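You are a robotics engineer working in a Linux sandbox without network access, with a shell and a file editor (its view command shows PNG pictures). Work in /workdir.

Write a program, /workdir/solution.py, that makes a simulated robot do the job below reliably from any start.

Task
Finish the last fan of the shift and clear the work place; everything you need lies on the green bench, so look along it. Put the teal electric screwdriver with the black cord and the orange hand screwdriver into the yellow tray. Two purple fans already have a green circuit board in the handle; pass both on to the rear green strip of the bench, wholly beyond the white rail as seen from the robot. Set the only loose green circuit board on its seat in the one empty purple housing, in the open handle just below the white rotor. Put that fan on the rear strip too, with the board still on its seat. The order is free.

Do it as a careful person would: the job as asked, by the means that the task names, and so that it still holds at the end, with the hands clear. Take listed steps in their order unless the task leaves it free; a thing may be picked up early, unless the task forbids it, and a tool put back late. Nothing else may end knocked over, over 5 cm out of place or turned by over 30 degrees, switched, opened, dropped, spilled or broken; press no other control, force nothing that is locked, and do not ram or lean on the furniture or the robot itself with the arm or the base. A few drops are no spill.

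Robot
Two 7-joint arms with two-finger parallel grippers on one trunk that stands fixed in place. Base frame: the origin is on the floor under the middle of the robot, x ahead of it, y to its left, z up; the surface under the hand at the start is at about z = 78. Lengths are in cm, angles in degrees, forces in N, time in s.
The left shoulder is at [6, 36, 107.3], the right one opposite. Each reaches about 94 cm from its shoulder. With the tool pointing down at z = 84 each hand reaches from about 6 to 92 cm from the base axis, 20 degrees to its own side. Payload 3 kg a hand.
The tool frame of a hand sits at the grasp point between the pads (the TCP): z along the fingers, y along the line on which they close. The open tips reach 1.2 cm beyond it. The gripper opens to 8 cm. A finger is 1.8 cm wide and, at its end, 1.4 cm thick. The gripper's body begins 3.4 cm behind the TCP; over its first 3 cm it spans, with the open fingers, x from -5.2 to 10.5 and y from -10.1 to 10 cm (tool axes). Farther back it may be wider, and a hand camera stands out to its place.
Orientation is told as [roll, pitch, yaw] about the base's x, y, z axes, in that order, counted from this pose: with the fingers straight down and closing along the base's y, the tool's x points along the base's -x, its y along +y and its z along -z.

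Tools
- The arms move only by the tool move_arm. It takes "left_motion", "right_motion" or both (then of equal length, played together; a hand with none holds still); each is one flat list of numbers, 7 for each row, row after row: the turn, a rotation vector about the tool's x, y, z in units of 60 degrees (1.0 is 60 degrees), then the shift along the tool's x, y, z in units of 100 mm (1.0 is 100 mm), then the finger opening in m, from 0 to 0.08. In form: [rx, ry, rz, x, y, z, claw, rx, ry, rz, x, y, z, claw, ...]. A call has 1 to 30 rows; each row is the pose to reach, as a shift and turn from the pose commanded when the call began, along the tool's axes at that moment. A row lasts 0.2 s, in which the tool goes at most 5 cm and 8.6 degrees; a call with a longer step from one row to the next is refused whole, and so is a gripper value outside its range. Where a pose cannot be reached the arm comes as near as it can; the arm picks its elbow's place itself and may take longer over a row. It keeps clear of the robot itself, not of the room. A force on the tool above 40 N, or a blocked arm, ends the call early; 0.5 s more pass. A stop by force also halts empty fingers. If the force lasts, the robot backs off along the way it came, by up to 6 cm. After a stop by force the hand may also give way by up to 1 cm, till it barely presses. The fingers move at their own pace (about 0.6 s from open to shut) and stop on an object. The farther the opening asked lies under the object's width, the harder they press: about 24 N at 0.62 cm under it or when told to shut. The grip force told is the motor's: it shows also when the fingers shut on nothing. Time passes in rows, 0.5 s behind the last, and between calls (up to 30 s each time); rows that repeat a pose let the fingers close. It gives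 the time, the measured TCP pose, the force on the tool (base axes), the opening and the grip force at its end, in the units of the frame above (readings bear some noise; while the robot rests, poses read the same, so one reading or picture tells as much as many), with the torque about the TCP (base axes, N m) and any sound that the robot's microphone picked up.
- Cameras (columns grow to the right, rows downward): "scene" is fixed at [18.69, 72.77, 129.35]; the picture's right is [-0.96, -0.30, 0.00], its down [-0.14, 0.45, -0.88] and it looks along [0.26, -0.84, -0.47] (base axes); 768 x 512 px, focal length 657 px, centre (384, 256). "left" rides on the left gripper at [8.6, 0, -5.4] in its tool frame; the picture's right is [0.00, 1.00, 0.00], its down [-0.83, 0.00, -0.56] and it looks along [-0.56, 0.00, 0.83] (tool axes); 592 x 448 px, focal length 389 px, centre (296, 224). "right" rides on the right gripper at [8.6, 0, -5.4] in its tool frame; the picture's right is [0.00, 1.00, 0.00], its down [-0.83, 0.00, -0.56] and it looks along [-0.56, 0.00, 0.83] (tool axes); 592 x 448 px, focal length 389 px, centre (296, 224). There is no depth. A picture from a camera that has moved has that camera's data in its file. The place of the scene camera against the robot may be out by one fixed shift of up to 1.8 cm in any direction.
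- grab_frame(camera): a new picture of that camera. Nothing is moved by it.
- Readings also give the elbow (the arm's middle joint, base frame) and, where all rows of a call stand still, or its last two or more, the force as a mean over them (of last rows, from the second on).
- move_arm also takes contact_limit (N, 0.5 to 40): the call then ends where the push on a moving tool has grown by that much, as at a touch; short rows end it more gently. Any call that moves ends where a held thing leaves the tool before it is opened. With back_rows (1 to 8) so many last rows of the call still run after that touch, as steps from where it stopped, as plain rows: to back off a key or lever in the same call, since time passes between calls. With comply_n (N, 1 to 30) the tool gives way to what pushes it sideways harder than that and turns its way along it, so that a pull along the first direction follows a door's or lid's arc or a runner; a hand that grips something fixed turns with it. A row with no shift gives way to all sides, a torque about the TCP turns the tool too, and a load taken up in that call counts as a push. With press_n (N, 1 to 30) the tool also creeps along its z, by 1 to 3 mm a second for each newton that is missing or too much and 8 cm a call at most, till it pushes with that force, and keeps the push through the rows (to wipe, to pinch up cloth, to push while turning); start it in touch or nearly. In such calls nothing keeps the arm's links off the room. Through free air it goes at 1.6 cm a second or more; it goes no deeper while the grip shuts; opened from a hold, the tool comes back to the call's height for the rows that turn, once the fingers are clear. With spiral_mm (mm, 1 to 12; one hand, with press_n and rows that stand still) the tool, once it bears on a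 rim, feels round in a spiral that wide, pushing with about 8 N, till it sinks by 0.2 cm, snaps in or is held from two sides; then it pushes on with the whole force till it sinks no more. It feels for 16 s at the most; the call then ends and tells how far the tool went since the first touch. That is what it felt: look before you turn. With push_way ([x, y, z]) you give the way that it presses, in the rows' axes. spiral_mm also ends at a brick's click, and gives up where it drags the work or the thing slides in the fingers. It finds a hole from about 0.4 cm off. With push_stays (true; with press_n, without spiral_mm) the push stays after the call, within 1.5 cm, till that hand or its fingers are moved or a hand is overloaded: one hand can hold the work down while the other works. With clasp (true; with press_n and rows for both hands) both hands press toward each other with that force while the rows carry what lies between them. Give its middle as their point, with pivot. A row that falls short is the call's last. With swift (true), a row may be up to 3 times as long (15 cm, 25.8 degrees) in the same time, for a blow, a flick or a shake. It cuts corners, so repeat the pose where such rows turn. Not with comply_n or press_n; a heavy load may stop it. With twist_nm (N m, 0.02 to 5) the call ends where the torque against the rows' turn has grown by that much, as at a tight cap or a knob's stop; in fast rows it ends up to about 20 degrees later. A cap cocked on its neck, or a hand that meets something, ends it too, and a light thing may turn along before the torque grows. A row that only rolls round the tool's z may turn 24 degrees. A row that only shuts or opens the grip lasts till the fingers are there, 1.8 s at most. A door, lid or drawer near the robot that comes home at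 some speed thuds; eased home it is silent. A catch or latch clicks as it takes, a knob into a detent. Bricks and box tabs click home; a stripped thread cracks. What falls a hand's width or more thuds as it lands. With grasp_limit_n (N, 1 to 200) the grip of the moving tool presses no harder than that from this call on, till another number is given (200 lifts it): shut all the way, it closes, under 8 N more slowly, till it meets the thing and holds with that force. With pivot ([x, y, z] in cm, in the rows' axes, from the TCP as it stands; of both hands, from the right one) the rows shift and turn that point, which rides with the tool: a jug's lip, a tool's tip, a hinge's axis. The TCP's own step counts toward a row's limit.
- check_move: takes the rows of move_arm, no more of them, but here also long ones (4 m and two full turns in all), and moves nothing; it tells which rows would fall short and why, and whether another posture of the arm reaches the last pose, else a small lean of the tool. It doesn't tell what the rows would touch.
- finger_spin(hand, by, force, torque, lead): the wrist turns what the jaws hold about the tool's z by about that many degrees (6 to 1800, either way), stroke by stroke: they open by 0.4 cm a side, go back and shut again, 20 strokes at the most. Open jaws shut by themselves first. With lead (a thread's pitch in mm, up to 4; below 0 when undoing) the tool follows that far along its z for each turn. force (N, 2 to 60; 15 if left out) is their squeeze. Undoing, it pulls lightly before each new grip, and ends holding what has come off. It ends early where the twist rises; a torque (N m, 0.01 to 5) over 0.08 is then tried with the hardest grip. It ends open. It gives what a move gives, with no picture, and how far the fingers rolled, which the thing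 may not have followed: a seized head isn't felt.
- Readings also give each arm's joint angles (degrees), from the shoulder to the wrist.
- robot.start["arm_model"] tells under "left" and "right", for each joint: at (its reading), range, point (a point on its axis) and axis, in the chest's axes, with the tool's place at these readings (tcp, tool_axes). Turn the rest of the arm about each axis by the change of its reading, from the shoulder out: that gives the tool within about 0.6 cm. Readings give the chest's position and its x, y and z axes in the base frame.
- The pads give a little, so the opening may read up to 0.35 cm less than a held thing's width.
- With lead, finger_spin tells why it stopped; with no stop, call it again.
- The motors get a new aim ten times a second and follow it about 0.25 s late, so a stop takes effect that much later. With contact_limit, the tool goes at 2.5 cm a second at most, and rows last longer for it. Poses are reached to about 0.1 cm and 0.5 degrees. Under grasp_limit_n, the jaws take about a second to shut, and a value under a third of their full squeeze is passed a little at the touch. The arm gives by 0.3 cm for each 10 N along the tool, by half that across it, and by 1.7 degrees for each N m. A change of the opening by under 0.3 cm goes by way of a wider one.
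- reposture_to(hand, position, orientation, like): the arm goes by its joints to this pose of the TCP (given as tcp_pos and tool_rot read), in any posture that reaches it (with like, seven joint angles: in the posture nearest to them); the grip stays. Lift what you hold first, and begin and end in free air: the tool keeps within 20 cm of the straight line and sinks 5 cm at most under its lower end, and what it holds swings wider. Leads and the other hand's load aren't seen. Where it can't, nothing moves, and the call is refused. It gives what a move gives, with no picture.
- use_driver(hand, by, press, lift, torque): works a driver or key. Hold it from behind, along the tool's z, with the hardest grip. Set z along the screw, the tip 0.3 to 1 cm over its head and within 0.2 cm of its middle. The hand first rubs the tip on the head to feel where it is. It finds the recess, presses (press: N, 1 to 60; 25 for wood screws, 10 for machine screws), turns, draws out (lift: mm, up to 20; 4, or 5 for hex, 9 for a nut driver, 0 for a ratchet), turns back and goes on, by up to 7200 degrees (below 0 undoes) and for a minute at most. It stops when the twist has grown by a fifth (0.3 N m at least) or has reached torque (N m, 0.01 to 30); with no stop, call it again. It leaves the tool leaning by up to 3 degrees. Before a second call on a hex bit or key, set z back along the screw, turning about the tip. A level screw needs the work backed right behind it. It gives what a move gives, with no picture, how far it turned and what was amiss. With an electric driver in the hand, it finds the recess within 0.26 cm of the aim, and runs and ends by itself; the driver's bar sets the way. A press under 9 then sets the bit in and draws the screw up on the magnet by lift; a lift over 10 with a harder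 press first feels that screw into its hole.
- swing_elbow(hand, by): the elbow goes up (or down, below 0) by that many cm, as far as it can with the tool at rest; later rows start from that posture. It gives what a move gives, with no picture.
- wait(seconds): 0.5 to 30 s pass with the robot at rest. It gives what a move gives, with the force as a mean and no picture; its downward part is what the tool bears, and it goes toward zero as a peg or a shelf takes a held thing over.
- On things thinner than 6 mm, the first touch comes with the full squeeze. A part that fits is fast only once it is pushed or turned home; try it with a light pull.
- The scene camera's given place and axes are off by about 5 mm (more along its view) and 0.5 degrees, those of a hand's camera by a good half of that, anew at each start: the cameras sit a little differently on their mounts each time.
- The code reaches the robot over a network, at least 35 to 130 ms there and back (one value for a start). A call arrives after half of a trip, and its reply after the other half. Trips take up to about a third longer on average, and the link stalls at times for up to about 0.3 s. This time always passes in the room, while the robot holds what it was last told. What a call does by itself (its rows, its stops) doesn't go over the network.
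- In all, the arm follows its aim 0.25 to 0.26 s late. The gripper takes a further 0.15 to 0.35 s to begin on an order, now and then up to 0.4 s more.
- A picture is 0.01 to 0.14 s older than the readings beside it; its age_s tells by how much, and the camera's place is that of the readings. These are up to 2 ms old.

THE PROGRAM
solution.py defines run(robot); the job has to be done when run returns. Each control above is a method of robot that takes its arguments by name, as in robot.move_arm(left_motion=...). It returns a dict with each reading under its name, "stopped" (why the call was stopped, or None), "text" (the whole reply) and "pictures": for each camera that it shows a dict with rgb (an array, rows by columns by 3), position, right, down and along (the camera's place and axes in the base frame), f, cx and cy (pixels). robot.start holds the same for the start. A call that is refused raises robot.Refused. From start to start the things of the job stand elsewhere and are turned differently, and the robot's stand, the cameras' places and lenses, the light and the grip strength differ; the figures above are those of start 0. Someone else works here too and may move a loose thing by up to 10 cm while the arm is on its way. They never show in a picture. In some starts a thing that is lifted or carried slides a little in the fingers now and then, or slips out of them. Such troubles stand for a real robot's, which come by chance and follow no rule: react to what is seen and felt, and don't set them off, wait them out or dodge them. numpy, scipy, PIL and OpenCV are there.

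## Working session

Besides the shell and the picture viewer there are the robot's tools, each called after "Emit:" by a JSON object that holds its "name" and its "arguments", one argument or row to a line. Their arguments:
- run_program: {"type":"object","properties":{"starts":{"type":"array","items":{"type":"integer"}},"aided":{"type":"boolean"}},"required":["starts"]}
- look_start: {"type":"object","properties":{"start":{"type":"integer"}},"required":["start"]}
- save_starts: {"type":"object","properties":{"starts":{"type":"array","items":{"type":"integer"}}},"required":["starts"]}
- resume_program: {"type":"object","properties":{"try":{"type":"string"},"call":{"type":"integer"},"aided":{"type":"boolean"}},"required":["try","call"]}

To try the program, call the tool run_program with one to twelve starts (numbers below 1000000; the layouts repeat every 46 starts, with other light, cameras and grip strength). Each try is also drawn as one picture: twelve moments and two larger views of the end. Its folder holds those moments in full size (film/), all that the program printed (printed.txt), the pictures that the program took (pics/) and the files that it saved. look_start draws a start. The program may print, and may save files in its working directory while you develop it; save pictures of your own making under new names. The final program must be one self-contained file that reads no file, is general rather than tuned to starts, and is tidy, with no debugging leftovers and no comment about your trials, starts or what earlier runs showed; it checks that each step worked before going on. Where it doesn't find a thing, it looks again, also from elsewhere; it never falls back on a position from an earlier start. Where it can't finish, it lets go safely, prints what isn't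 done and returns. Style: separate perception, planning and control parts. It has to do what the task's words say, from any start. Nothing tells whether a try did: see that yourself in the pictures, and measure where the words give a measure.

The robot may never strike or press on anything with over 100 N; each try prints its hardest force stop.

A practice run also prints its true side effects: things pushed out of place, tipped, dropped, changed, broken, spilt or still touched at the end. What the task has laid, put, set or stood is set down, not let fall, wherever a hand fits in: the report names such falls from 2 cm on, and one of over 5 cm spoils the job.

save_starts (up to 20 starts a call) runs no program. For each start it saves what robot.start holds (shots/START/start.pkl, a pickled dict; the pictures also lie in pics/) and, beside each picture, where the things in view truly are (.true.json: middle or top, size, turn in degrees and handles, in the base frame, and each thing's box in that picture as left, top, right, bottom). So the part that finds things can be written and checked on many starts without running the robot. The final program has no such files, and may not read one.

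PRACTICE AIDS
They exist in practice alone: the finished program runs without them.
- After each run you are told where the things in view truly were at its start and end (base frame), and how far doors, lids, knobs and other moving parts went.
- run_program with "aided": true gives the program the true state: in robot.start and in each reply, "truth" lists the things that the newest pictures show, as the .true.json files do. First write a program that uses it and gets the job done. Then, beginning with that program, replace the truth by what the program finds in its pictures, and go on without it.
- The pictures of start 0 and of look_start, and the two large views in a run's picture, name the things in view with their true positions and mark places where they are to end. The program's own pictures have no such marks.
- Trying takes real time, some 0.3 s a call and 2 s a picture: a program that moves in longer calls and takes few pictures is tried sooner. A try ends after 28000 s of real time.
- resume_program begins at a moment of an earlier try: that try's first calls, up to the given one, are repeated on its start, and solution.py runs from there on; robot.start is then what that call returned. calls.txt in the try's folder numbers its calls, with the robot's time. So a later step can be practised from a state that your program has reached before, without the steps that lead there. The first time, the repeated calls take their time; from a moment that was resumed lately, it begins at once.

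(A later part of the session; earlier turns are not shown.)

```bash
cd /workdir && cat src/f_job.py
```

```text
# ----------------------------------------------------------------------------------------------
# The job
# ----------------------------------------------------------------------------------------------

class Impasse(Trouble):
    """A chore cannot go on as things lie."""


class Job:
    """Each chore looks first, does the next thing that is missing, and is done only when a look shows it."""
    ROUNDS, TRIES = 4, 7
    HOVER = 5.0
    # Tool poses of the left hand from which the bench is surveyed; the right hand mirrors them.
    TOURS = (((40, 44, 116, 0, 20), (40, 13, 116, 0, 20), (62, 25, 112, 0, 0)),
             ((50, 52, 112, 15, 30), (34, 28, 110, 0, 25), (50, 4, 110, -15, 30), (70, 12, 110, -15, 10)))
    PARKED = (42, 58, 112, 0, 0)

    def __init__(self, robot):
        self.arms = {side: Arm(robot, side) for side in ("right", "left")}
        self.bench = Bench()
        self.planner = Planner({side: arm.kinematics for side, arm in self.arms.items()}, self.bench)
        self.busy = self.arms["left"]
        self.load = None
        self.finely_calibrated = set()
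        self.seatings = 0
        self.done = {}

    @staticmethod
    def mirrored(side, station):
        sense = 1 if side == "left" else -1
        return pose(*np.multiply(station, (1, sense, 1, sense, 1)))

    def park(self):
        self.busy.opening = WIDE_OPEN
        self.busy.travel(self.mirrored(self.busy.side, self.PARKED))

    def use(self, side):
        """One hand works at a time, with the other out of its way."""
        if side != self.busy.side:
            self.park()
            self.busy = self.arms[side]
        return self.busy

    def tour(self, stations):
        views = []
        for side in sorted(self.arms, key=lambda side: side != self.busy.side):
            arm = self.use(side)
            arm.opening = WIDE_OPEN
            for station in stations:
                arm.travel(self.mirrored(side, station))
                views.append(arm.picture())
        return views

    def look(self, target, span, yaw, slant=0.0, side=None):
        sides = [side] if side else sorted(self.arms, key=lambda side: side != self.busy.side)
        choice = self.planner.viewpoint(sides, target, span, yaw, slant)
        if choice is None:
            raise Impasse("no camera gets a view of it")
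        arm = self.use(choice[0])
        arm.opening = WIDE_OPEN
        arm.travel(choice[1])
        return arm.picture()

    def guesses(self, thing):
        """Where a thing may lie: where it last was, then what a wider look shows, then what whole tours show."""
        if thing.pose is not None:
            last = thing.pose
            yield last
            yield from self.bench.candidates(thing, [self.look(last.pos, 36.0, self.busy.aim.yaw)])
        for stations in self.TOURS:
            yield from self.bench.candidates(thing, self.tour(stations))

    def find(self, thing, side=None):
        """Look closely at a thing, to know its pose; gives that view."""
        for guess in self.guesses(thing):
            discs = thing.discs_at(guess)
            middle = np.r_[(discs[:, :2].min(axis=0) + discs[:, :2].max(axis=0)) / 2, guess.pos[2] + 0.6 * np.ptp([*discs[:, 3], guess.pos[2]])]
            yaw = guess.yaw + (90.0 if thing.model in (MANUAL, ELECTRIC) else 0.0)
            yaw += 180.0 * (thing.model is BOARD or abs(wrap(yaw - self.busy.aim.yaw)) > 90.0)
            view = self.look(middle, thing.model.span, yaw, side=side)
            if self.bench.confirm(thing, view, guess):
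                return view
        thing.pose = None
        raise Impasse(f"the {thing.model.name} is nowhere to be seen")

    def survey(self):
        bench, views = self.bench, []
        for stations in self.TOURS:
            views += self.tour(stations)
            bench.read(views)
            if bench.rail and all(thing.pose for thing in (*bench.large, bench.board)):
                break
        if bench.rail is None:
            raise Impasse("the white rail is nowhere to be seen")
        scores = [emptiness(self.find(fan), fan.pose) for fan in bench.fans]
        bench.open_fan = bench.fans[int(np.argmax(scores))]
        with suppress(Impasse):
            self.find(bench.board)
        return True

    def pick(self, thing, side, grip):
        arm, tool = self.use(side), thing.pose @ grip.pose
        arm.opening = grip.opening
        try:
            arm.travel(tool.raised(self.HOVER))
            if not thing.still_in(arm.picture()):
                raise Trouble(f"the {thing.model.name} is no longer where it was")
            arm.take(tool, grip)
        except Trouble:
            self.planner.note_failure(thing, side, grip)
            raise
        self.load = (thing, grip, tool)
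        return arm

    def carry(self, end):
        thing, grip, _ = self.load
        path = self.planner.carry_path(self.busy.side, thing, grip, self.busy.aim, end)
        if path is None:
            raise Trouble(f"the {thing.model.name} cannot be carried there")
        self.busy.carry([self.busy.aim.at_height(max(path[0].pos[2], self.busy.aim.pos[2])), *path[1:]])

    def put_down(self, tool, leeway=np.inf):
        thing, grip, _ = self.load
        self.busy.set_down(tool, leeway)
        thing.pose, self.load = tool @ grip.pose.inverse(), None

    def bring(self, thing, transfer):
        if not transfer:
            raise Impasse(f"no hand has a way to move the {thing.model.name}")
        self.pick(thing, transfer.side, transfer.grip)
        self.carry(transfer.goal @ transfer.grip.pose)
        self.put_down(transfer.goal @ transfer.grip.pose, leeway=1.2)

    def give_back(self):
        """Put the load back where it came from or, failing that, down where it is."""
        origin = self.load[2]
        try:
            self.carry(origin)
        except Slipped:
            raise
        except Trouble:
            origin = self.busy.aim.at_height(origin.pos[2])
        self.put_down(origin)

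    def recover(self, trouble):
        """Leave the hand empty, clear and in a good posture."""
        arm = self.busy
        if self.load and not isinstance(trouble, Slipped):
            with suppress(Trouble):
                self.give_back()
        if self.load:
            thing, grip, _ = self.load
            place, self.load = arm.tool @ grip.pose.inverse(), None
            thing.pose = pose(*place.pos[:2], BENCH_Z, place.yaw) @ thing.model.rest
        with suppress(Trouble):
            arm.release()
        if isinstance(trouble, FellShort):
            with suppress(Trouble):
                arm.unwind(self.mirrored(arm.side, self.PARKED))

    def stow(self, driver):
        self.find(self.bench.tray)
        self.find(driver)
        if self.bench.in_tray(driver.discs):
            return True
        self.bring(driver, self.planner.delivery(driver, self.planner.tray_spots(driver)))
        return False

    def pass_on(self, fan):
        self.find(fan)
        if self.bench.past_rail(fan.discs).min() > 1.3:
            return True
        self.bring(fan, self.planner.delivery(fan, self.planner.rear_spots(fan)))
        return False

    def pass_on_last_fan(self):
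        if not self.done["board onto its seat"]:
            raise Impasse("its board is not seated")
        return self.pass_on(self.bench.open_fan)

    def calibrate_finely(self, side):
        """Views of the open fan from all sides correct a camera well enough for seating the board."""
        fan, arm = self.bench.open_fan, self.arms[side]
        if side in self.finely_calibrated:
            return
        views = [self.look(fan.pose.world([0.0, -0.5, 3.0]), 16.0, fan.pose.yaw + turn, slant, side)
                 for turn, slant in ((180, 0), (90, 25), (0, 0), (-90, 25))]
        before = arm.mount.copy()
        fit = mount_from_fan(views, fan.pose)
        if fit.support < 0.7:
            arm.mount[:] = before
            raise Trouble("the views of the fan do not agree")
        fan.pose, arm.mount_support = fit.pose, 1.0
        self.finely_calibrated.add(side)

    def board_views(self, side):
        board = self.bench.board.pose
        return [self.look(board.pos, 14.0, board.yaw + turn, 35.0, side) for turn in (130.0, 230.0)]

    def measure_loose_board(self, side):
        board = self.bench.board
        fit = fit_tilted_board([self.find(board, side), *self.board_views(side)], board.pose)
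        if fit.support < 0.6:
            raise Trouble("the views of the board do not agree")
        board.pose = fit.pose

    def measure_board_on_fan(self, top_view):
        """The poses of the open fan and of the board on it, from the same views."""
        board, fan = self.bench.board, self.bench.open_fan
        views = [top_view, *(self.look(board.pose.pos, 15.0, fan.pose.yaw + turn, 25.0, self.busy.side) for turn in (90.0, 180.0))]
        fan.pose = fit_outline(FAN_SHELL, views, fan.pose, LEVEL).pose
        board.pose = fit_tilted_board(views, board.pose).pose

    def sight(self, hold):
        """With the board held over the fan: measure both anew; gives the hand's pose in the board's frame."""
        view = self.busy.picture()
        hold, place = board_in_hand(view, hold), fan_under_hand(view, self.bench.open_fan.pose)
        if hold is None or place is None:
            raise Trouble("the held board or the fan under it is not where it should be")
        self.bench.open_fan.pose = place
        return hold

    def seat_board(self, side, regrip):
        board, fan, grip = self.bench.board, self.bench.open_fan, SOCKET_GRIPS[0]
        arm = self.pick(board, side, grip)
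        arm.move(arm.aim.raised(0.3 if regrip else 2.0), step=0.3)
        arm.fingers(0.0, 2.0 * grip.force)
        hold = grip.pose
        if not regrip:
            self.carry(fan.pose @ WAY_IN[0] @ hold)
            arm.move(fan.pose @ WAY_IN[0] @ hold, step=1.0)
            hold = self.sight(hold)
            self.load = None
            for step in WAY_IN:
                arm.move(fan.pose @ step @ hold, step=0.25, turn=2.0)
                arm.settle(fan.pose @ step @ hold, 0.08, 2)
        self.load = None
        hold = self.sight(hold)
        for step in WAY_DOWN:
            arm.move(fan.pose @ step @ hold, step=0.1, turn=1.5)
        arm.release(0.4)
        self.seatings += 1

    def fit_board(self):
        board, fan = self.bench.board, self.bench.open_fan
        view = self.find(fan)
        on_fan = board_on_fan(view, fan)
        if on_fan:
            board.pose = on_fan
            self.measure_board_on_fan(view)
            if is_seated(board.pose, fan.pose):
                return True
        else:
            self.find(board)
        sides = self.planner.seating_sides()
        if not sides:
            self.bring(*self.planner.seating_aid())
            return False
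        side = min(sides, key=lambda side: (self.planner.failures.get((board, side, SOCKET_GRIPS[0]), 0) // 2,
                                            side not in self.finely_calibrated, side != self.busy.side))
        if on_fan and (side != self.busy.side or side not in self.finely_calibrated):
            self.calibrate_finely(side)
            self.use(side)
            return False
        self.calibrate_finely(side)
        if not on_fan:
            self.measure_loose_board(side)
        self.seat_board(side, on_fan and distance(board.pose, fan.pose @ SEAT) < 0.8 and self.seatings % 3 != 2)
        return False

    def pursue(self, name, chore):
        """Repeat a chore till a look shows it done; tells whether it was done already."""
        self.done[name] = False
        for attempt in range(self.TRIES):
            try:
                if chore():
                    self.done[name] = True
                    return attempt == 0
            except Impasse as impasse:
                print(f"{name}: {impasse}")
                break
            except Trouble as trouble:
                print(f"{name}: {trouble}")
                self.recover(trouble)
        return False

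    def chores(self):
        bench = self.bench
        finished = [fan for fan in bench.fans if fan is not bench.open_fan]
        finished.sort(key=lambda fan: -fan.pose.pos[1])
        return {
            "first finished fan onto the rear strip": lambda: self.pass_on(finished[0]),
            "second finished fan onto the rear strip": lambda: self.pass_on(finished[1]),
            "board onto its seat": self.fit_board,
            "last fan onto the rear strip": self.pass_on_last_fan,
            "hand screwdriver into the tray": lambda: self.stow(bench.drivers[0]),
            "electric screwdriver into the tray": lambda: self.stow(bench.drivers[1]),
        }

    def work(self):
        """Go round the chores till one whole round finds them all done."""
        self.pursue("survey of the bench, and with it the whole job", self.survey)
        chores = self.chores() if self.bench.open_fan else {}
        for _ in range(self.ROUNDS):
            if all([self.pursue(name, chore) for name, chore in chores.items()]):
                break
        try:
            self.park()
        except Trouble as trouble:
            self.recover(trouble)


def run(robot):
    job = Job(robot)
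    job.work()
    left_over = [name for name, done in job.done.items() if not done]
    print("Not done: " + "; ".join(left_over) if left_over else "All done.")
```

```bash
cd /workdir && cat src/c0_view.py src/c1_fit.py src/c2_search.py
```

```text
# ----------------------------------------------------------------------------------------------
# Perception
# ----------------------------------------------------------------------------------------------

def ramp(values, low, high):
    return np.clip((values - low) / (high - low), 0.0, 1.0)


def colour_layers(rgb):
    """For each name, how well each pixel answers to it, mostly from 0 to 1."""
    red, green, blue = cv2.split(rgb.astype(np.float32))
    light = (red + green + blue) / 3.0
    level = light + 15.0
    greenness = np.minimum(green - red, green - blue) / level
    warmth = (red - blue) / level
    mean = cv2.GaussianBlur(light, (0, 0), 1.5)
    busy = ramp(np.sqrt(cv2.GaussianBlur((light - mean) ** 2, (0, 0), 1.5)) / (mean + 15.0), 0.03, 0.12)
    bench = ramp(greenness, 0.02, 0.08)
    neutral = (1.0 - bench) * ramp(np.abs(warmth), 0.45, 0.25)
    warm = ramp(warmth, 0.0, 0.12) * ramp(greenness, 0.2, 0.1)
    yellow = ramp(warmth, 0.25, 0.6) * ramp(green / (red + 1.0), 0.72, 0.82)
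    return {
        "light": light / 255.0,
        "warmth": warmth,
        "ungreen": -np.clip(greenness, -0.1, 0.25) * 3.0,
        "bench": bench,
        "ground": np.maximum(bench, yellow),
        "bare": bench * (1.0 - busy),
        "busy": busy,
        "dark": ramp(light, 85.0, 55.0) * ramp(greenness, 0.3, 0.15),
        "pale": neutral * ramp(light, 40.0, 75.0),
        "white": neutral * ramp(light, 110.0, 160.0),
        "drab": neutral * ramp(light, 200.0, 150.0),
        "dim": ramp(light / (cv2.GaussianBlur(light, (0, 0), 8.0) + 1.0), 1.0, 0.85),
        "warm": warm,
        "trim": warm * busy,
        "cool": 1.0 - warm,
        "yellow": yellow,
        "unyellow": 1.0 - yellow,
        "orange": ramp(warmth, 0.25, 0.5) * ramp(green / (red + 1.0), 0.82, 0.72),
        "teal": ramp(-warmth, 0.3, 0.55) * ramp((blue - green) / level, 0.0, 0.1),
    }


class View:
    """One picture of a hand's camera. mount is that camera's correction: a shift, then a turn."""

    def __init__(self, picture, tool, gap, mount):
        self.rgb = np.asarray(picture["rgb"])
        self.tool, self.gap, self.mount = tool, gap, mount
        self.told_position = tool.pos + tool.tool_axes @ CAMERA_OFFSET
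        self.told_axes = Rotation.from_matrix(np.array([picture[k] for k in ("right", "down", "along")]).T).as_matrix()
        self.focal = float(picture["f"])
        self.centre = np.array([picture["cx"], picture["cy"]], float) - 0.5
        self.layers = colour_layers(self.rgb)
        self.clear = self.mask(finger_blocks(gap))

    def mask(self, blocks):
        """The pixels that none of these blocks, given by their corners in the hand's frame, hides."""
        clear = np.ones(self.rgb.shape[:2], np.uint8)
        for corners in blocks:
            cv2.fillConvexPoly(clear, cv2.convexHull(self.project(self.tool.world(corners)).round().astype(np.int32)), 0)
        clear[:2], clear[-2:], clear[:, :2], clear[:, -2:] = 0, 0, 0, 0
        return clear.astype(bool)

    def camera(self, mount=None):
        mount = self.mount if mount is None else mount
        return (self.told_position + self.told_axes @ mount[:3],
                self.told_axes @ Rotation.from_rotvec(mount[3:], degrees=True).as_matrix())

    def project(self, points, mount=None):
        position, axes = self.camera(mount)
        seen = (points - position) @ axes
        return self.centre + self.focal * seen[..., :2] / np.maximum(seen[..., 2:], 0.5)

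    def onto_level(self, pixels, z):
        position, axes = self.camera()
        rays = np.c_[(pixels - self.centre) / self.focal, np.ones(len(pixels))] @ axes.T
        return position + rays * ((z - position[2]) / np.minimum(rays[:, 2], -0.05))[:, None]

    def indices(self, pixels):
        height, width = self.clear.shape
        return (np.clip(pixels[..., 1] + 0.5, 0, height - 1).astype(np.intp),
                np.clip(pixels[..., 0] + 0.5, 0, width - 1).astype(np.intp))

    def shows(self, points):
        return self.clear[self.indices(self.project(points))]

    def sample(self, layer, pixels):
        return ndimage.map_coordinates(self.layers[layer], [pixels[..., 1], pixels[..., 0]], order=1, mode="nearest")


@dataclass(frozen=True)
class Fit:
    """A thing's pose, and the share of its outline that the pictures bore out."""
    pose: Pose
    support: float


def find_edge(view, edge, place, reach):
    """Look along an edge's normals for its true place in a picture, up to reach cm either way."""
    pixels = view.project(place.world(edge.points))
    across = (view.project(place.world(edge.points + 0.01 * edge.normals)) - pixels) / 0.01
    along = view.project(place.world(edge.points + 0.01 * np.cross(UP, edge.normals))) - pixels
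    normals = along[:, ::-1] * [1.0, -1.0] / np.linalg.norm(along, axis=1, keepdims=True)
    scale = np.sum(normals * across, axis=1)
    normals *= np.sign(scale)[:, None]
    span = max(2.0, reach * float(np.median(np.abs(scale))))
    offsets = np.arange(-np.ceil(span) - 1.5, np.ceil(span) + 1.6, 0.5)
    probes = pixels[:, None] + offsets[:, None] * normals[:, None]
    profile = sum(view.sample(edge.layer, probes + side * normals[:, None, ::-1] * [1.0, -1.0]) for side in (-1, 0, 1)) / 3
    slope = ndimage.gaussian_filter1d(profile, 1.4, order=1, mode="nearest") * 2.0
    left, middle, right = slope[:, 1:-3], slope[:, 2:-2], slope[:, 3:-1]
    merit = middle * ((middle >= left) & (middle > right)) * np.exp(-0.5 * (offsets[2:-2] / span) ** 2)
    best = np.arange(len(pixels)), merit.argmax(axis=1)
    left, middle, right = left[best], middle[best], right[best]
    found = offsets[2:-2][best[1]] + 0.25 * (right - left) / np.maximum(2 * middle - left - right, 1e-6)
    seen = view.clear[view.indices(probes)].all(axis=1)
    weights = ramp(merit[best], 0.008, 0.04) * seen
    return pixels + normals * (found * (weights > 0))[:, None], normals, weights, seen


def gauss_newton_step(misses, values, weights, tolerance, expected, leeway):
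    """One step of a fit that discounts misses beyond the tolerance and leans towards expected values."""
    now = misses(values)
    jacobian = np.array([misses(values + 1e-3 * nudge) - now for nudge in np.diag(leeway)]).T / 1e-3
    weighted = jacobian.T * (weights / (1.0 + (now / tolerance) ** 2))
    step = np.linalg.solve(weighted @ jacobian + np.eye(len(values)), weighted @ now + (values - expected) / leeway)
    return values - step * leeway


FLAT = np.array([1.0, 1.0, 0.0, 1.0, 0.0, 0.0])
LEVEL = np.array([1.0, 1.0, 1.0, 1.0, 0.0, 0.0])
FREE = np.ones(6)
MOUNT_LEEWAY = np.array([0.3, 0.3, 0.3, 0.15, 0.15, 0.15])


def fit_outline(edges, views, place, freedom=FLAT, reaches=(0.25, 0.12, 0.07, 0.05), calibrate=False):
    """Bring a pose to where the edges meet the pictures; with calibrate, the camera's mount too."""
    points = np.vstack([edge.points for edge in edges])
    state = np.r_[place.pos, place.yaw, place.pitch, place.roll, views[0].mount]
    free = np.flatnonzero(np.r_[freedom, np.full(6, calibrate)])
    start, leeway = state.copy(), np.array([2.0, 2.0, 1.0, 20.0, 10.0, 10.0, *MOUNT_LEEWAY])
    start[6:] *= not calibrate

    def misses(values, matches):
        state[free] = values
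        world = pose(*state[:6]).world(points)
        return np.array([np.sum((view.project(world, state[6:] if calibrate else None) - pixels) * normals, axis=1)
                         for view, (pixels, normals, _, _) in zip(views, matches)])

    for reach in reaches:
        found = [[find_edge(view, edge, pose(*state[:6]), reach) for edge in edges] for view in views]
        matches = [[np.concatenate(part) for part in zip(*in_view)] for in_view in found]
        weights = np.array([match[2] for match in matches])
        for _ in range(3):
            state[free] = gauss_newton_step(lambda values: misses(values, matches).ravel(), state[free], weights.ravel(),
                                            max(0.5, 6.0 * reach), start[free], leeway[free])
        if calibrate:
            views[0].mount[:] = state[6:]
    borne_out = (np.abs(misses(state[free], matches)) < 1.2) & (weights > 0.2)
    seen = np.array([match[3] for match in matches])
    return Fit(pose(*state[:6]), float(borne_out.sum() / max(seen.sum(), 0.4 * seen.size)))


def snap_outline(edges, views, place, radius, freedom=FLAT, turns=(0.0,), tries=3):
    """The best fit within a radius of a pose, from the few shifts at which the edges show most contrast."""
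    steps = np.arange(-radius, radius + 0.01, 0.08)
    shifts = np.stack([*np.meshgrid(steps, steps), np.zeros((len(steps),) * 2)], axis=-1)
    contrast = np.zeros((len(turns), *shifts.shape[:2]))
    for turn, scores in zip(turns, contrast):
        turned = replace(place, yaw=place.yaw + turn)
        for view in views:
            for edge in edges:
                inner, outer = (view.sample(edge.layer, view.project(turned.world(edge.points + side * edge.normals) + shifts[:, :, None]))
                                for side in (0.05, -0.05))
                scores += np.clip(inner - outer, -0.15, 0.15).sum(axis=-1)
    peaks = np.argwhere(contrast == ndimage.maximum_filter(contrast, (3, 5, 5)))
    peaks = peaks[np.argsort(-contrast[tuple(peaks.T)])[:tries]]
    starts = [replace(place, yaw=place.yaw + turns[k]).shifted(shifts[row, column]) for k, row, column in peaks]
    return max((fit_outline(edges, views, start, freedom) for start in starts), key=lambda fit: fit.support)


def agreement(model, views, places, level):
    """How well the pictures agree, from 0 to 1, with a model lying at each (x, y, yaw)."""
    points = model.rest.world(np.vstack([patch.points for patch in model.patches])).astype(np.float32)
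    cos, sin = np.cos(np.radians(places[:, 2:])), np.sin(np.radians(places[:, 2:]))
    world = np.stack(np.broadcast_arrays(places[:, :1] + cos * points[:, 0] - sin * points[:, 1],
                                         places[:, 1:2] + sin * points[:, 0] + cos * points[:, 1],
                                         level + points[:, 2]), axis=-1)
    ends = np.cumsum([len(patch.points) for patch in model.patches])
    total, seen = np.full(world.shape[:2], 0.004, np.float32), np.full(world.shape[:2], 0.01, np.float32)
    for view in views:
        near = np.flatnonzero(view.shows(world[:, ::12]).any(axis=1))
        rows, columns = view.indices(view.project(world[near]))
        clear = view.clear[rows, columns]
        values = [view.layers[patch.layer][rows[:, end - len(patch.points):end], columns[:, end - len(patch.points):end]]
                  for patch, end in zip(model.patches, ends)]
        total[near] += np.hstack(values) * clear
        seen[near] += clear
    weights = np.concatenate([np.full(len(patch.points), patch.weight / len(patch.points)) for patch in model.patches])
    return (total / seen) @ weights / weights.sum()


def seeds(model, views, level, allowed):
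    """Places (x, y, yaw) that put the model's anchor on a pixel of its colour."""
    anchor = model.rest.world(model.anchor.points[0])
    spots = []
    for view in views:
        rows, columns = np.nonzero((view.layers[model.anchor.layer] > 0.6) & view.clear)
        spots.append(view.onto_level(np.c_[columns, rows], level + anchor[2])[:, :2])
    spots = np.unique(np.round(np.vstack(spots) / model.grain), axis=0) * model.grain
    spots = spots[allowed(spots)] if len(spots) else spots
    turned = [np.c_[spots - pose(0, 0, 0, yaw).world(anchor)[:2], np.full(len(spots), yaw)] for yaw in range(0, 360, 12)]
    return np.vstack(turned)


def climb(model, views, place, level):
    """The best agreement near a place, and where it is."""
    moves = np.array(np.meshgrid(*[(0.0, -1.0, 1.0)] * 3)).reshape(3, -1).T
    for size in (0.5, 0.5, 0.5, 0.25, 0.25, 0.25, 0.12, 0.12):
        places = place + moves * size * [model.grain, model.grain, 10.0]
        scores = agreement(model, views, places, level)
        place = places[scores.argmax()]
    return float(scores.max()), place


def search(model, views, allowed, count=1, level=BENCH_Z):
    """The poses of a model's best separate matches; allowed(points) picks where to look."""
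    places = seeds(model, views, level, allowed)
    if not len(places):
        return []
    scores = np.concatenate([agreement(model, views, part, level) for part in np.array_split(places, len(places) // 3000 + 1)])
    found = []
    for _ in range(count + 4):
        if scores.max() <= 0.0:
            break
        place = places[scores.argmax()]
        found.append(climb(model, views, place, level))
        scores[(np.linalg.norm(places[:, :2] - place[:2], axis=1) < 4.0 * model.grain)
               & (np.abs(wrap(places[:, 2] - place[2])) < 40.0)] = 0.0
    matches = []
    for score, (x, y, yaw) in sorted(found, key=lambda match: -match[0]):
        place = pose(x, y, level, wrap(yaw))
        anchor = place.world(model.anchor.points)
        if score > model.pass_mark and all(np.linalg.norm(anchor - other.world(model.anchor.points)) > 5.0 for other in matches):
            matches.append(place)
    return matches[:count]
```

```bash
cd /workdir && cat src/c3_bench.py dev_log.py dv.py sh.py t37.py; ls runs | tail -20; ls runs/025_start1 | head -30
```

```text
def refine(model, views, place):
    """A match brought to its edges."""
    return max((snap_outline(model.edges, views, place.raised(level) @ model.rest, model.grain, FLAT, (-3.0, 0.0, 3.0))
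                for level in model.levels), key=lambda fit: fit.support)


def mount_from_fingers(picture, tool):
    """A camera's correction, from where it sees its own open fingers, and the support for it."""
    view = View(picture, tool, WIDE_OPEN, np.zeros(6))
    view.clear = view.mask([])
    fit = fit_outline(finger_edges(WIDE_OPEN), [view], tool @ NEAR_FACE, np.zeros(6), (0.6, 0.4, 0.25, 0.12, 0.07, 0.05), True)
    return view.mount, fit.support


def mount_from_fan(views, fan):
    """Correct the camera that took these views, from all sides of a fan; gives the fan's fit."""
    points = np.vstack([edge.points for edge in FAN_SHELL])[::4]
    pixels = [view.project(snap_outline(FAN_SHELL, [view], fan, 0.8, LEVEL).pose.world(points)) for view in views]

    def misses(state):
        world = pose(*state[:2], fan.pos[2], state[2]).world(points)
        return np.r_[np.ravel([view.project(world, state[3:]) for view in views] - np.array(pixels)), 2.0 * state[3:] / MOUNT_LEEWAY]

    state = least_squares(misses, np.r_[fan.pos[:2], fan.yaw, views[0].mount]).x
    views[0].mount[:] = state[3:]
    return fit_outline(FAN_SHELL, views, pose(*state[:2], fan.pos[2], state[2]), FLAT, (0.12, 0.07, 0.05), True)


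def find_rail(views):
    places = np.array([(x, 0.0, yaw) for x in np.arange(45.0, 90.0, RAIL.grain) for yaw in np.arange(-10.0, 10.1, 1.0)])
    scores = agreement(RAIL, views, places, BENCH_Z)
    x, y, yaw = places[scores.argmax()]
    if scores.max() < RAIL.pass_mark:
        return None
    return fit_outline(RAIL.edges, views, pose(x, y, BENCH_Z, yaw), FLAT, (0.8, 0.4)).pose


def emptiness(view, fan):
    """How much more a fan's seat looks bare than covered by a board."""
    return (fit_outline(EMPTY_SEAT, [view], fan, FLAT, (0.1, 0.05)).support
            - snap_outline(BOARD.edges, [view], fan @ SEAT, 0.3).support)


def fit_tilted_board(views, place):
    """The board's full pose, from views of several sides."""
    starts = [replace(place, pitch=place.pitch + pitch, roll=place.roll + roll)
              for pitch, roll in ((0, 0), (-12, 0), (12, 0), (-8, 8), (-8, -8))]
    return max((fit_outline(BOARD.edges, views, start, FREE) for start in starts), key=lambda fit: fit.support)


def board_on_fan(view, fan):
    """Where the board lies on a fan, or None."""
    places = [fan.pose @ SEAT]
    for place in search(replace(BOARD, pass_mark=0.0), [view], lambda spots: gaps(spots, fan.discs).min(axis=1) < 0.0,
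                        level=fan.pose.pos[2] + 2.9):
        places += [place @ replace(BOARD.rest, pitch=pitch) for pitch in (0.0, 20.0)]
    fit = max((snap_outline(BOARD.edges, [view], place, 0.4, FREE) for place in places), key=lambda fit: fit.support)
    return fit.pose if fit.support > 0.58 else None


def board_in_hand(view, grip):
    """The hand's true pose in the frame of the board that it holds, or None."""
    expected = view.tool @ grip.inverse()
    for pitch, radius in ((0.0, 0.2), (10.0, 0.5), (-10.0, 0.5), (22.0, 0.5), (-22.0, 0.5)):
        fit = snap_outline(HELD_BOARD, [view], expected @ pose(0, 0, 0, pitch=pitch), radius, FREE)
        if fit.support > 0.62:
            return fit.pose.inverse() @ view.tool
    return None


def fan_under_hand(view, fan):
    """A fan's pose as seen past the held board, or None."""
    fit = snap_outline(FAN_ASLANT, [view], fan, 0.8, LEVEL, (-5.0, -2.5, 0.0, 2.5, 5.0))
    return fit.pose if fit.support > 0.6 else None


def is_seated(board, fan):
    off = (fan @ SEAT).inverse() @ board
    return np.linalg.norm(off.pos[:2]) < 0.25 and off.pos[2] < 0.14 and off.tilt < 3.5 and abs(off.yaw) < 6.0


@dataclass(eq=False)
class Thing:
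    """Something on the bench; its pose is None until it has been seen."""
    model: Model
    pose: Pose = None

    @property
    def discs(self):
        return self.discs_at(self.pose)

    def discs_at(self, place):
        """The discs (x, y, radius, top) that would cover it there."""
        outline = np.array(self.model.outline)
        tops = place.world(outline[:, [0, 1, 3]])
        return np.c_[tops[:, :2], outline[:, 2], tops[:, 2]]

    @contextmanager
    def supposed_at(self, place):
        actual, self.pose = self.pose, place
        try:
            yield
        finally:
            self.pose = actual

    def still_in(self, view):
        fit = fit_outline(self.model.edges, [view], self.pose)
        return fit.support > 0.3 and distance(fit.pose, self.pose) < 0.6


class Bench:
    """What is known of the work place."""
    CELLS = np.stack(np.meshgrid(np.arange(10.0, 110.0), np.arange(-90.0, 90.0), BENCH_Z, indexing="ij"), axis=-1)[:, :, 0]

    def __init__(self):
        self.tray, self.screw_box, self.board = Thing(TRAY), Thing(SCREW_BOX), Thing(BOARD)
        self.drivers, self.fans = [Thing(MANUAL), Thing(ELECTRIC)], [Thing(FAN) for _ in range(3)]
        self.large = [self.tray, *self.fans, *self.drivers, self.screw_box]
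        self.rail = self.open_fan = None
        self.green = np.zeros(self.CELLS.shape[:2], bool)
        self.top, self.free_space = np.zeros(self.green.shape), np.zeros(self.green.shape)

    def obstacles(self, *but):
        things = [thing for thing in (*self.large, self.board) if thing.pose is not None and thing not in but]
        return np.vstack([np.empty((0, 4)), *(thing.discs for thing in things)])

    def map_values(self, chart, points):
        return ndimage.map_coordinates(chart, (points[:, :2] - self.CELLS[0, 0, :2]).T, order=1)

    def room(self, points):
        """How far these points are from the bench's edge and from large things of no known kind."""
        return self.map_values(self.free_space, points)

    def read(self, views):
        """Take what is still unknown from views of the whole bench."""
        self.rail = self.rail or find_rail(views)
        for view in views:
            self.green |= view.shows(self.CELLS) & (view.sample("bench", view.project(self.CELLS)) > 0.5)
        cells = cv2.findNonZero(cv2.medianBlur(self.green.astype(np.uint8), 5))
        if cells is not None:
            cv2.fillConvexPoly(self.top, cv2.convexHull(cells), 1.0)
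        for thing in self.large:
            if thing.pose is None:
                thing.pose = next(iter(self.candidates(thing, views)), None)
        covered = gaps(self.CELLS, self.obstacles()).min(axis=-1, initial=np.inf) < 1.5
        self.free_space = ndimage.distance_transform_edt(ndimage.median_filter(self.green | covered, 9))
        if self.board.pose is None:
            self.board.pose = next(iter(self.candidates(self.board, views)), None)

    def candidates(self, thing, views):
        """The likeliest poses of a thing, apart from where others lie."""
        others = self.obstacles(thing, self.board)

        def allowed(spots):
            beside_others = gaps(spots, others).min(axis=1, initial=np.inf) > 0.0
            return beside_others & (self.room(spots) > 1.0 if thing is self.board else self.map_values(self.top, spots) > 0.9)

        return [place @ thing.model.rest for place in search(thing.model, views, allowed, 3)]

    def confirm(self, thing, view, guess):
        """Take a thing's pose from a close look, if it lies about where it was guessed to."""
        anchor = guess.world(thing.model.anchor.points)[0, :2]
        for place in search(thing.model, [view], lambda spots: np.linalg.norm(spots - anchor, axis=1) < 3.0):
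            fit = refine(thing.model, [view], place)
            if fit.support > (0.55 if thing is self.board else 0.25):
                thing.pose = fit.pose
                return True
        return False

    def past_rail(self, discs):
        """How far each disc lies beyond the rail's far edge."""
        return self.rail.local(discs[:, :3])[:, 0] - discs[:, 2] - RAIL_HALF_WIDTH

    def short_of_rail(self, discs):
        """How far each disc lies before the rail's near edge."""
        return -self.rail.local(discs[:, :3])[:, 0] - discs[:, 2] - RAIL_HALF_WIDTH

    def touches_rail(self, discs):
        return bool((np.maximum(self.past_rail(discs), self.short_of_rail(discs)) < 0.0).any())

    def in_tray(self, discs):
        return bool((np.abs(self.tray.pose.local(discs[:, :3])[:, :2]) < TRAY_INSIDE).all())



import pickle as _pk, time as _time, traceback as _tb
_LOG=open('log.txt','w'); _T0=_time.time(); _N=[0]; _TR={}
def log(*a): print('%4.0f'%(_time.time()-_T0),*a,file=_LOG,flush=True)
def fmt(p):
    if isinstance(p,Pose): return '(%.2f %.2f %.2f|%.1f %.1f %.1f)'%(*p.pos,p.yaw,p.pitch,p.roll)
    if isinstance(p,Fit): return 'fit%.2f'%p.support+fmt(p.pose)
    if isinstance(p,Thing): return p.model.name+(fmt(p.pose) if p.pose else '?')
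    if isinstance(p,Grip): return 'g'+fmt(p.pose)
    if isinstance(p,Transfer): return f'{p.side} {fmt(p.grip)} -> {fmt(p.goal)}'
    if isinstance(p,View): return 'v%s'%getattr(p,'n','')
    if isinstance(p,(list,tuple)): return '['+' '.join(fmt(q) for q in p[:3])+(f' ..{len(p)}]' if len(p)>3 else ']')
    if isinstance(p,float): return '%.2f'%p
    if isinstance(p,(Arm,Job,Bench,Planner)): return getattr(p,'side','')
    if callable(p): return ''
    return str(p)
def _trace(owner,name,before=False):
    f=getattr(owner,name) if owner else globals()[name]
    def g(*a,**k):
        t=' '.join(fmt(x) for x in a)
        if before: log('>',name,t)
        try: r=f(*a,**k)
        except Exception as e:
            log(' !',name,type(e).__name__,str(e)[:150]); raise
        if not before: log('  ',name,t,'=>',fmt(r))
        return r
    setattr(owner,name,g) if owner else globals().__setitem__(name,g)
_pic=Arm.picture
def _picture(arm):
    grab=arm.robot.grab_frame; got=[]
    class R:
        def grab_frame(s,**k): got.append(grab(**k)); return got[0]
    rob=arm.robot; arm.robot=R()
    try: v=_pic(arm)
    finally: arm.robot=rob
    p=got[0]['pictures'][arm.side]; _N[0]+=1; v.n=_N[0]
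    d={k:np.array(p[k]) for k in ['position','right','down','along','f','cx','cy']}
    d.update(jpg=cv2.imencode('.png',np.asarray(p['rgb']))[1],truth=got[0].get('truth'),side=arm.side,width=arm.width,tool=[*arm.tool.pos,arm.tool.yaw,arm.tool.pitch,arm.tool.roll],mount=arm.mount.copy())
    _pk.dump(d,open('v%d.pkl'%_N[0],'wb'))
    return v
Arm.picture=_picture
_rel=Arm.release
def _release(arm,*a):
    log('   release at',fmt(arm.tool),'w',arm.width); _rel(arm,*a)
Arm.release=_release
_car=Arm.carry
def _carry(arm,path):
    log('   carry n',len(path),'z %.1f..%.1f'%(min(p.pos[2] for p in path),max(p.pos[2] for p in path)),'w',arm.width); _car(arm,path)
Arm.carry=_carry
_si=Thing.still_in
def _still(th,v):
    f=fit_outline(th.model.edges,[v],th.pose); log('   still',fmt(v),'%.2f'%f.support,fmt(th.pose.inverse()@f.pose)); return _si(th,v)
Thing.still_in=_still
_cf=Bench.confirm
def _confirm(b,th,v,g):
    r=_cf(b,th,v,g); log('   confirm',fmt(v),r,fmt(th),'moved %.1f'%distance(g,th.pose or g),'%.2f'%fit_outline(th.model.edges,[v],th.pose or g).support); return r
Bench.confirm=_confirm
_re=Arm.raise_elbow
def _raise(arm):
    K=arm.kinematics; q=K.inverse(arm.aim); sag=99 if q is None else K.elbow_height(q)-K.elbow_height(arm.joints)
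    _re(arm)
    if sag>3: log('   sag %.1f'%sag,arm.side,fmt(arm.aim),arm.joints.round().astype(int).tolist(),None if q is None else q.round().astype(int).tolist())
Arm.raise_elbow=_raise
_trace(Arm,'unwind',True)
_rec=Job.recover
def _recover(job,t):
    log('   TROUBLE',type(t).__name__,str(t)[:140],fmt(job.busy.tool),job.busy.joints.round().astype(int).tolist()); _rec(job,t)
Job.recover=_recover
_seated=is_seated
def is_seated(b,f):
    r=_seated(b,f); log('   seated',r,fmt((f@SEAT).inverse()@b)); return r
for _n in ('pursue','bring','seat_board'): _trace(Job,_n,True)
for _n in ('emptiness','board_on_fan','board_in_hand','fan_under_hand','fit_tilted_board','mount_from_fan'): _trace(None,_n)
_run=run
def run(robot):
    try: _run(robot)
    except Exception: log(_tb.format_exc()); raise
    log('end')
import pickle, glob, numpy as np, cv2, re
def runs(lo=11,hi=21): return [d for d in sorted(glob.glob('runs/*')) if lo<=int(d[5:8])<=hi]
def ld(f):
    d=pickle.load(open(f,'rb'))
    if isinstance(d,dict) and 'jpg' in d: d['rgb']=cv2.imdecode(d['jpg'],1)
    return d
ALL=('a_head','b_models','c0_view','c1_fit','c2_search','c3_bench','d_plan','d2_plan','e_control','f_job')
def sheet(out,ims,cols,sc=1):
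    ims=[i if i.ndim==3 else np.dstack([i]*3) for i in ims]
    ims=[cv2.resize(np.ascontiguousarray(i[:,:,::-1]).astype(np.uint8),None,fx=sc,fy=sc,interpolation=cv2.INTER_AREA if sc<1 else cv2.INTER_CUBIC) for i in ims]
    h=max(i.shape[0] for i in ims); w=max(i.shape[1] for i in ims)
    ims=[cv2.copyMakeBorder(i,0,h-i.shape[0]+2,0,w-i.shape[1]+2,cv2.BORDER_CONSTANT) for i in ims]
    while len(ims)%cols: ims.append(ims[0]*0)
    cv2.imwrite(out,np.vstack([np.hstack(ims[k:k+cols]) for k in range(0,len(ims),cols)]))
import os
def build(*parts):
    g={'__name__':'dvm'}; import sys,types
    m=types.ModuleType('dvm'); sys.modules['dvm']=m
    exec(''.join(open(f'src/{p}.py').read() for p in parts),m.__dict__); return m
def T(d,name):
    for o in d['truth'] or []:
        if o['name']==name: return o
def rectify(v,F,z,x0,x1,y0,y1,res):
    X,Y=np.meshgrid(np.arange(x0,x1,res)+res/2,np.arange(y1,y0,-res)-res/2)
    uv=v.project(F.world(np.dstack([X,Y,X*0+z]))).astype(np.float32)
    return cv2.remap(v.rgb,uv[...,0],uv[...,1],cv2.INTER_CUBIC)
def grid(im,x0,x1,y0,y1,res,g=0.5,a=.25):
    im=np.ascontiguousarray(im.astype(np.uint8)); ov=im.copy()
    for t in np.arange(np.ceil(x0/g)*g,x1,g):
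        u=int(round((t-x0)/res-.5)); cv2.line(ov,(u,0),(u,im.shape[0]),(255,255,0),1); cv2.putText(im,'%g'%t,(u+2,12),0,.4,(255,255,0),1)
    for t in np.arange(np.ceil(y0/g)*g,y1,g):
        v=int(round((y1-t)/res-.5)); cv2.line(ov,(0,v),(im.shape[1],v),(255,255,0),1); cv2.putText(im,'%g'%t,(2,v-2),0,.4,(255,255,0),1)
    return cv2.addWeighted(im,1-a,ov,a,0)
def overlay(S,v,edges,P,box,sc,col=(255,0,255)):
    x0,x1,y0,y1=box
    im=cv2.resize(v.rgb[y0:y1,x0:x1],None,fx=sc,fy=sc,interpolation=cv2.INTER_CUBIC)
    for e in edges:
        for u in v.project(P.world(e.points)): cv2.circle(im,(int((u[0]+.5-x0)*sc),int((u[1]+.5-y0)*sc)),1,col,-1)
    return im
def view(S,d,m=None): return S.View(d,S.pose(*d['tool']),d['width'],np.zeros(6) if m is None else m)
def tool(S,d): return S.pose(*d['tool'])
from dv import *
import sys
# sh.py cols scale crop(x0,x1,y0,y1|-) files...
cols=int(sys.argv[1]); sc=float(sys.argv[2]); c=[0,592,0,448] if sys.argv[3]=='-' else list(map(int,sys.argv[3].split(',')))
ims=[]
for f in sys.argv[4:]:
    im=ld(f)['rgb'] if f.endswith('pkl') else cv2.imread(f)[:,:,::-1]
    im=np.ascontiguousarray(im[c[2]:c[3],c[0]:c[1]]); cv2.putText(im,f.split('_start')[-1][:-4],(3,14),0,.5,(255,255,0),1); ims.append(im)
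sheet('v/a.png',ims,cols,sc)
from dv import *
import sys
S=build(*ALL); ims=[]
for f in sys.argv[2:]:
    d=ld(f if f.endswith('pkl') else 'runs/%s_start%s/v%s.pkl'%tuple(f.split('/'))); v=view(S,d,d['mount'])
    if d['width']<2: im=cv2.resize(d['rgb'][150:370,170:390],(330,330),interpolation=cv2.INTER_CUBIC)
    else:
        F=max((S.refine(S.FAN,[v],p) for p in S.search(S.FAN,[v],lambda s:np.ones(len(s),bool),2)),key=lambda f:f.support).pose
        a=(-2.75,2.75,-5,2.15,0.0217); im=grid(rectify(v,F,3.5,*a),*a,g=1,a=.12)
    im=np.ascontiguousarray(im); cv2.putText(im,f[-10:],(30,30),0,.5,(255,0,255),1); ims.append(im)
sheet('v/a.png',ims,int(sys.argv[1]))
018_start0
018_start2
018_start3
019_start0
019_start2
020_start0
020_start3
021_start2
021_start4
022_start2
022_start4
023_start0
023_start3
024_start3
025_start1
025_start2
025_start3
025_start4
025_start5
025_start6
calls.txt
film
film.png
log.txt
pics
printed.txt
solution.py
v1.pkl
v10.pkl
v11.pkl
v12.pkl
v13.pkl
v14.pkl
v15.pkl
v16.pkl
v17.pkl
v18.pkl
v19.pkl
v2.pkl
v20.pkl
v21.pkl
v22.pkl
v23.pkl
v24.pkl
v25.pkl
v26.pkl
v27.pkl
v28.pkl
v29.pkl
v3.pkl
```

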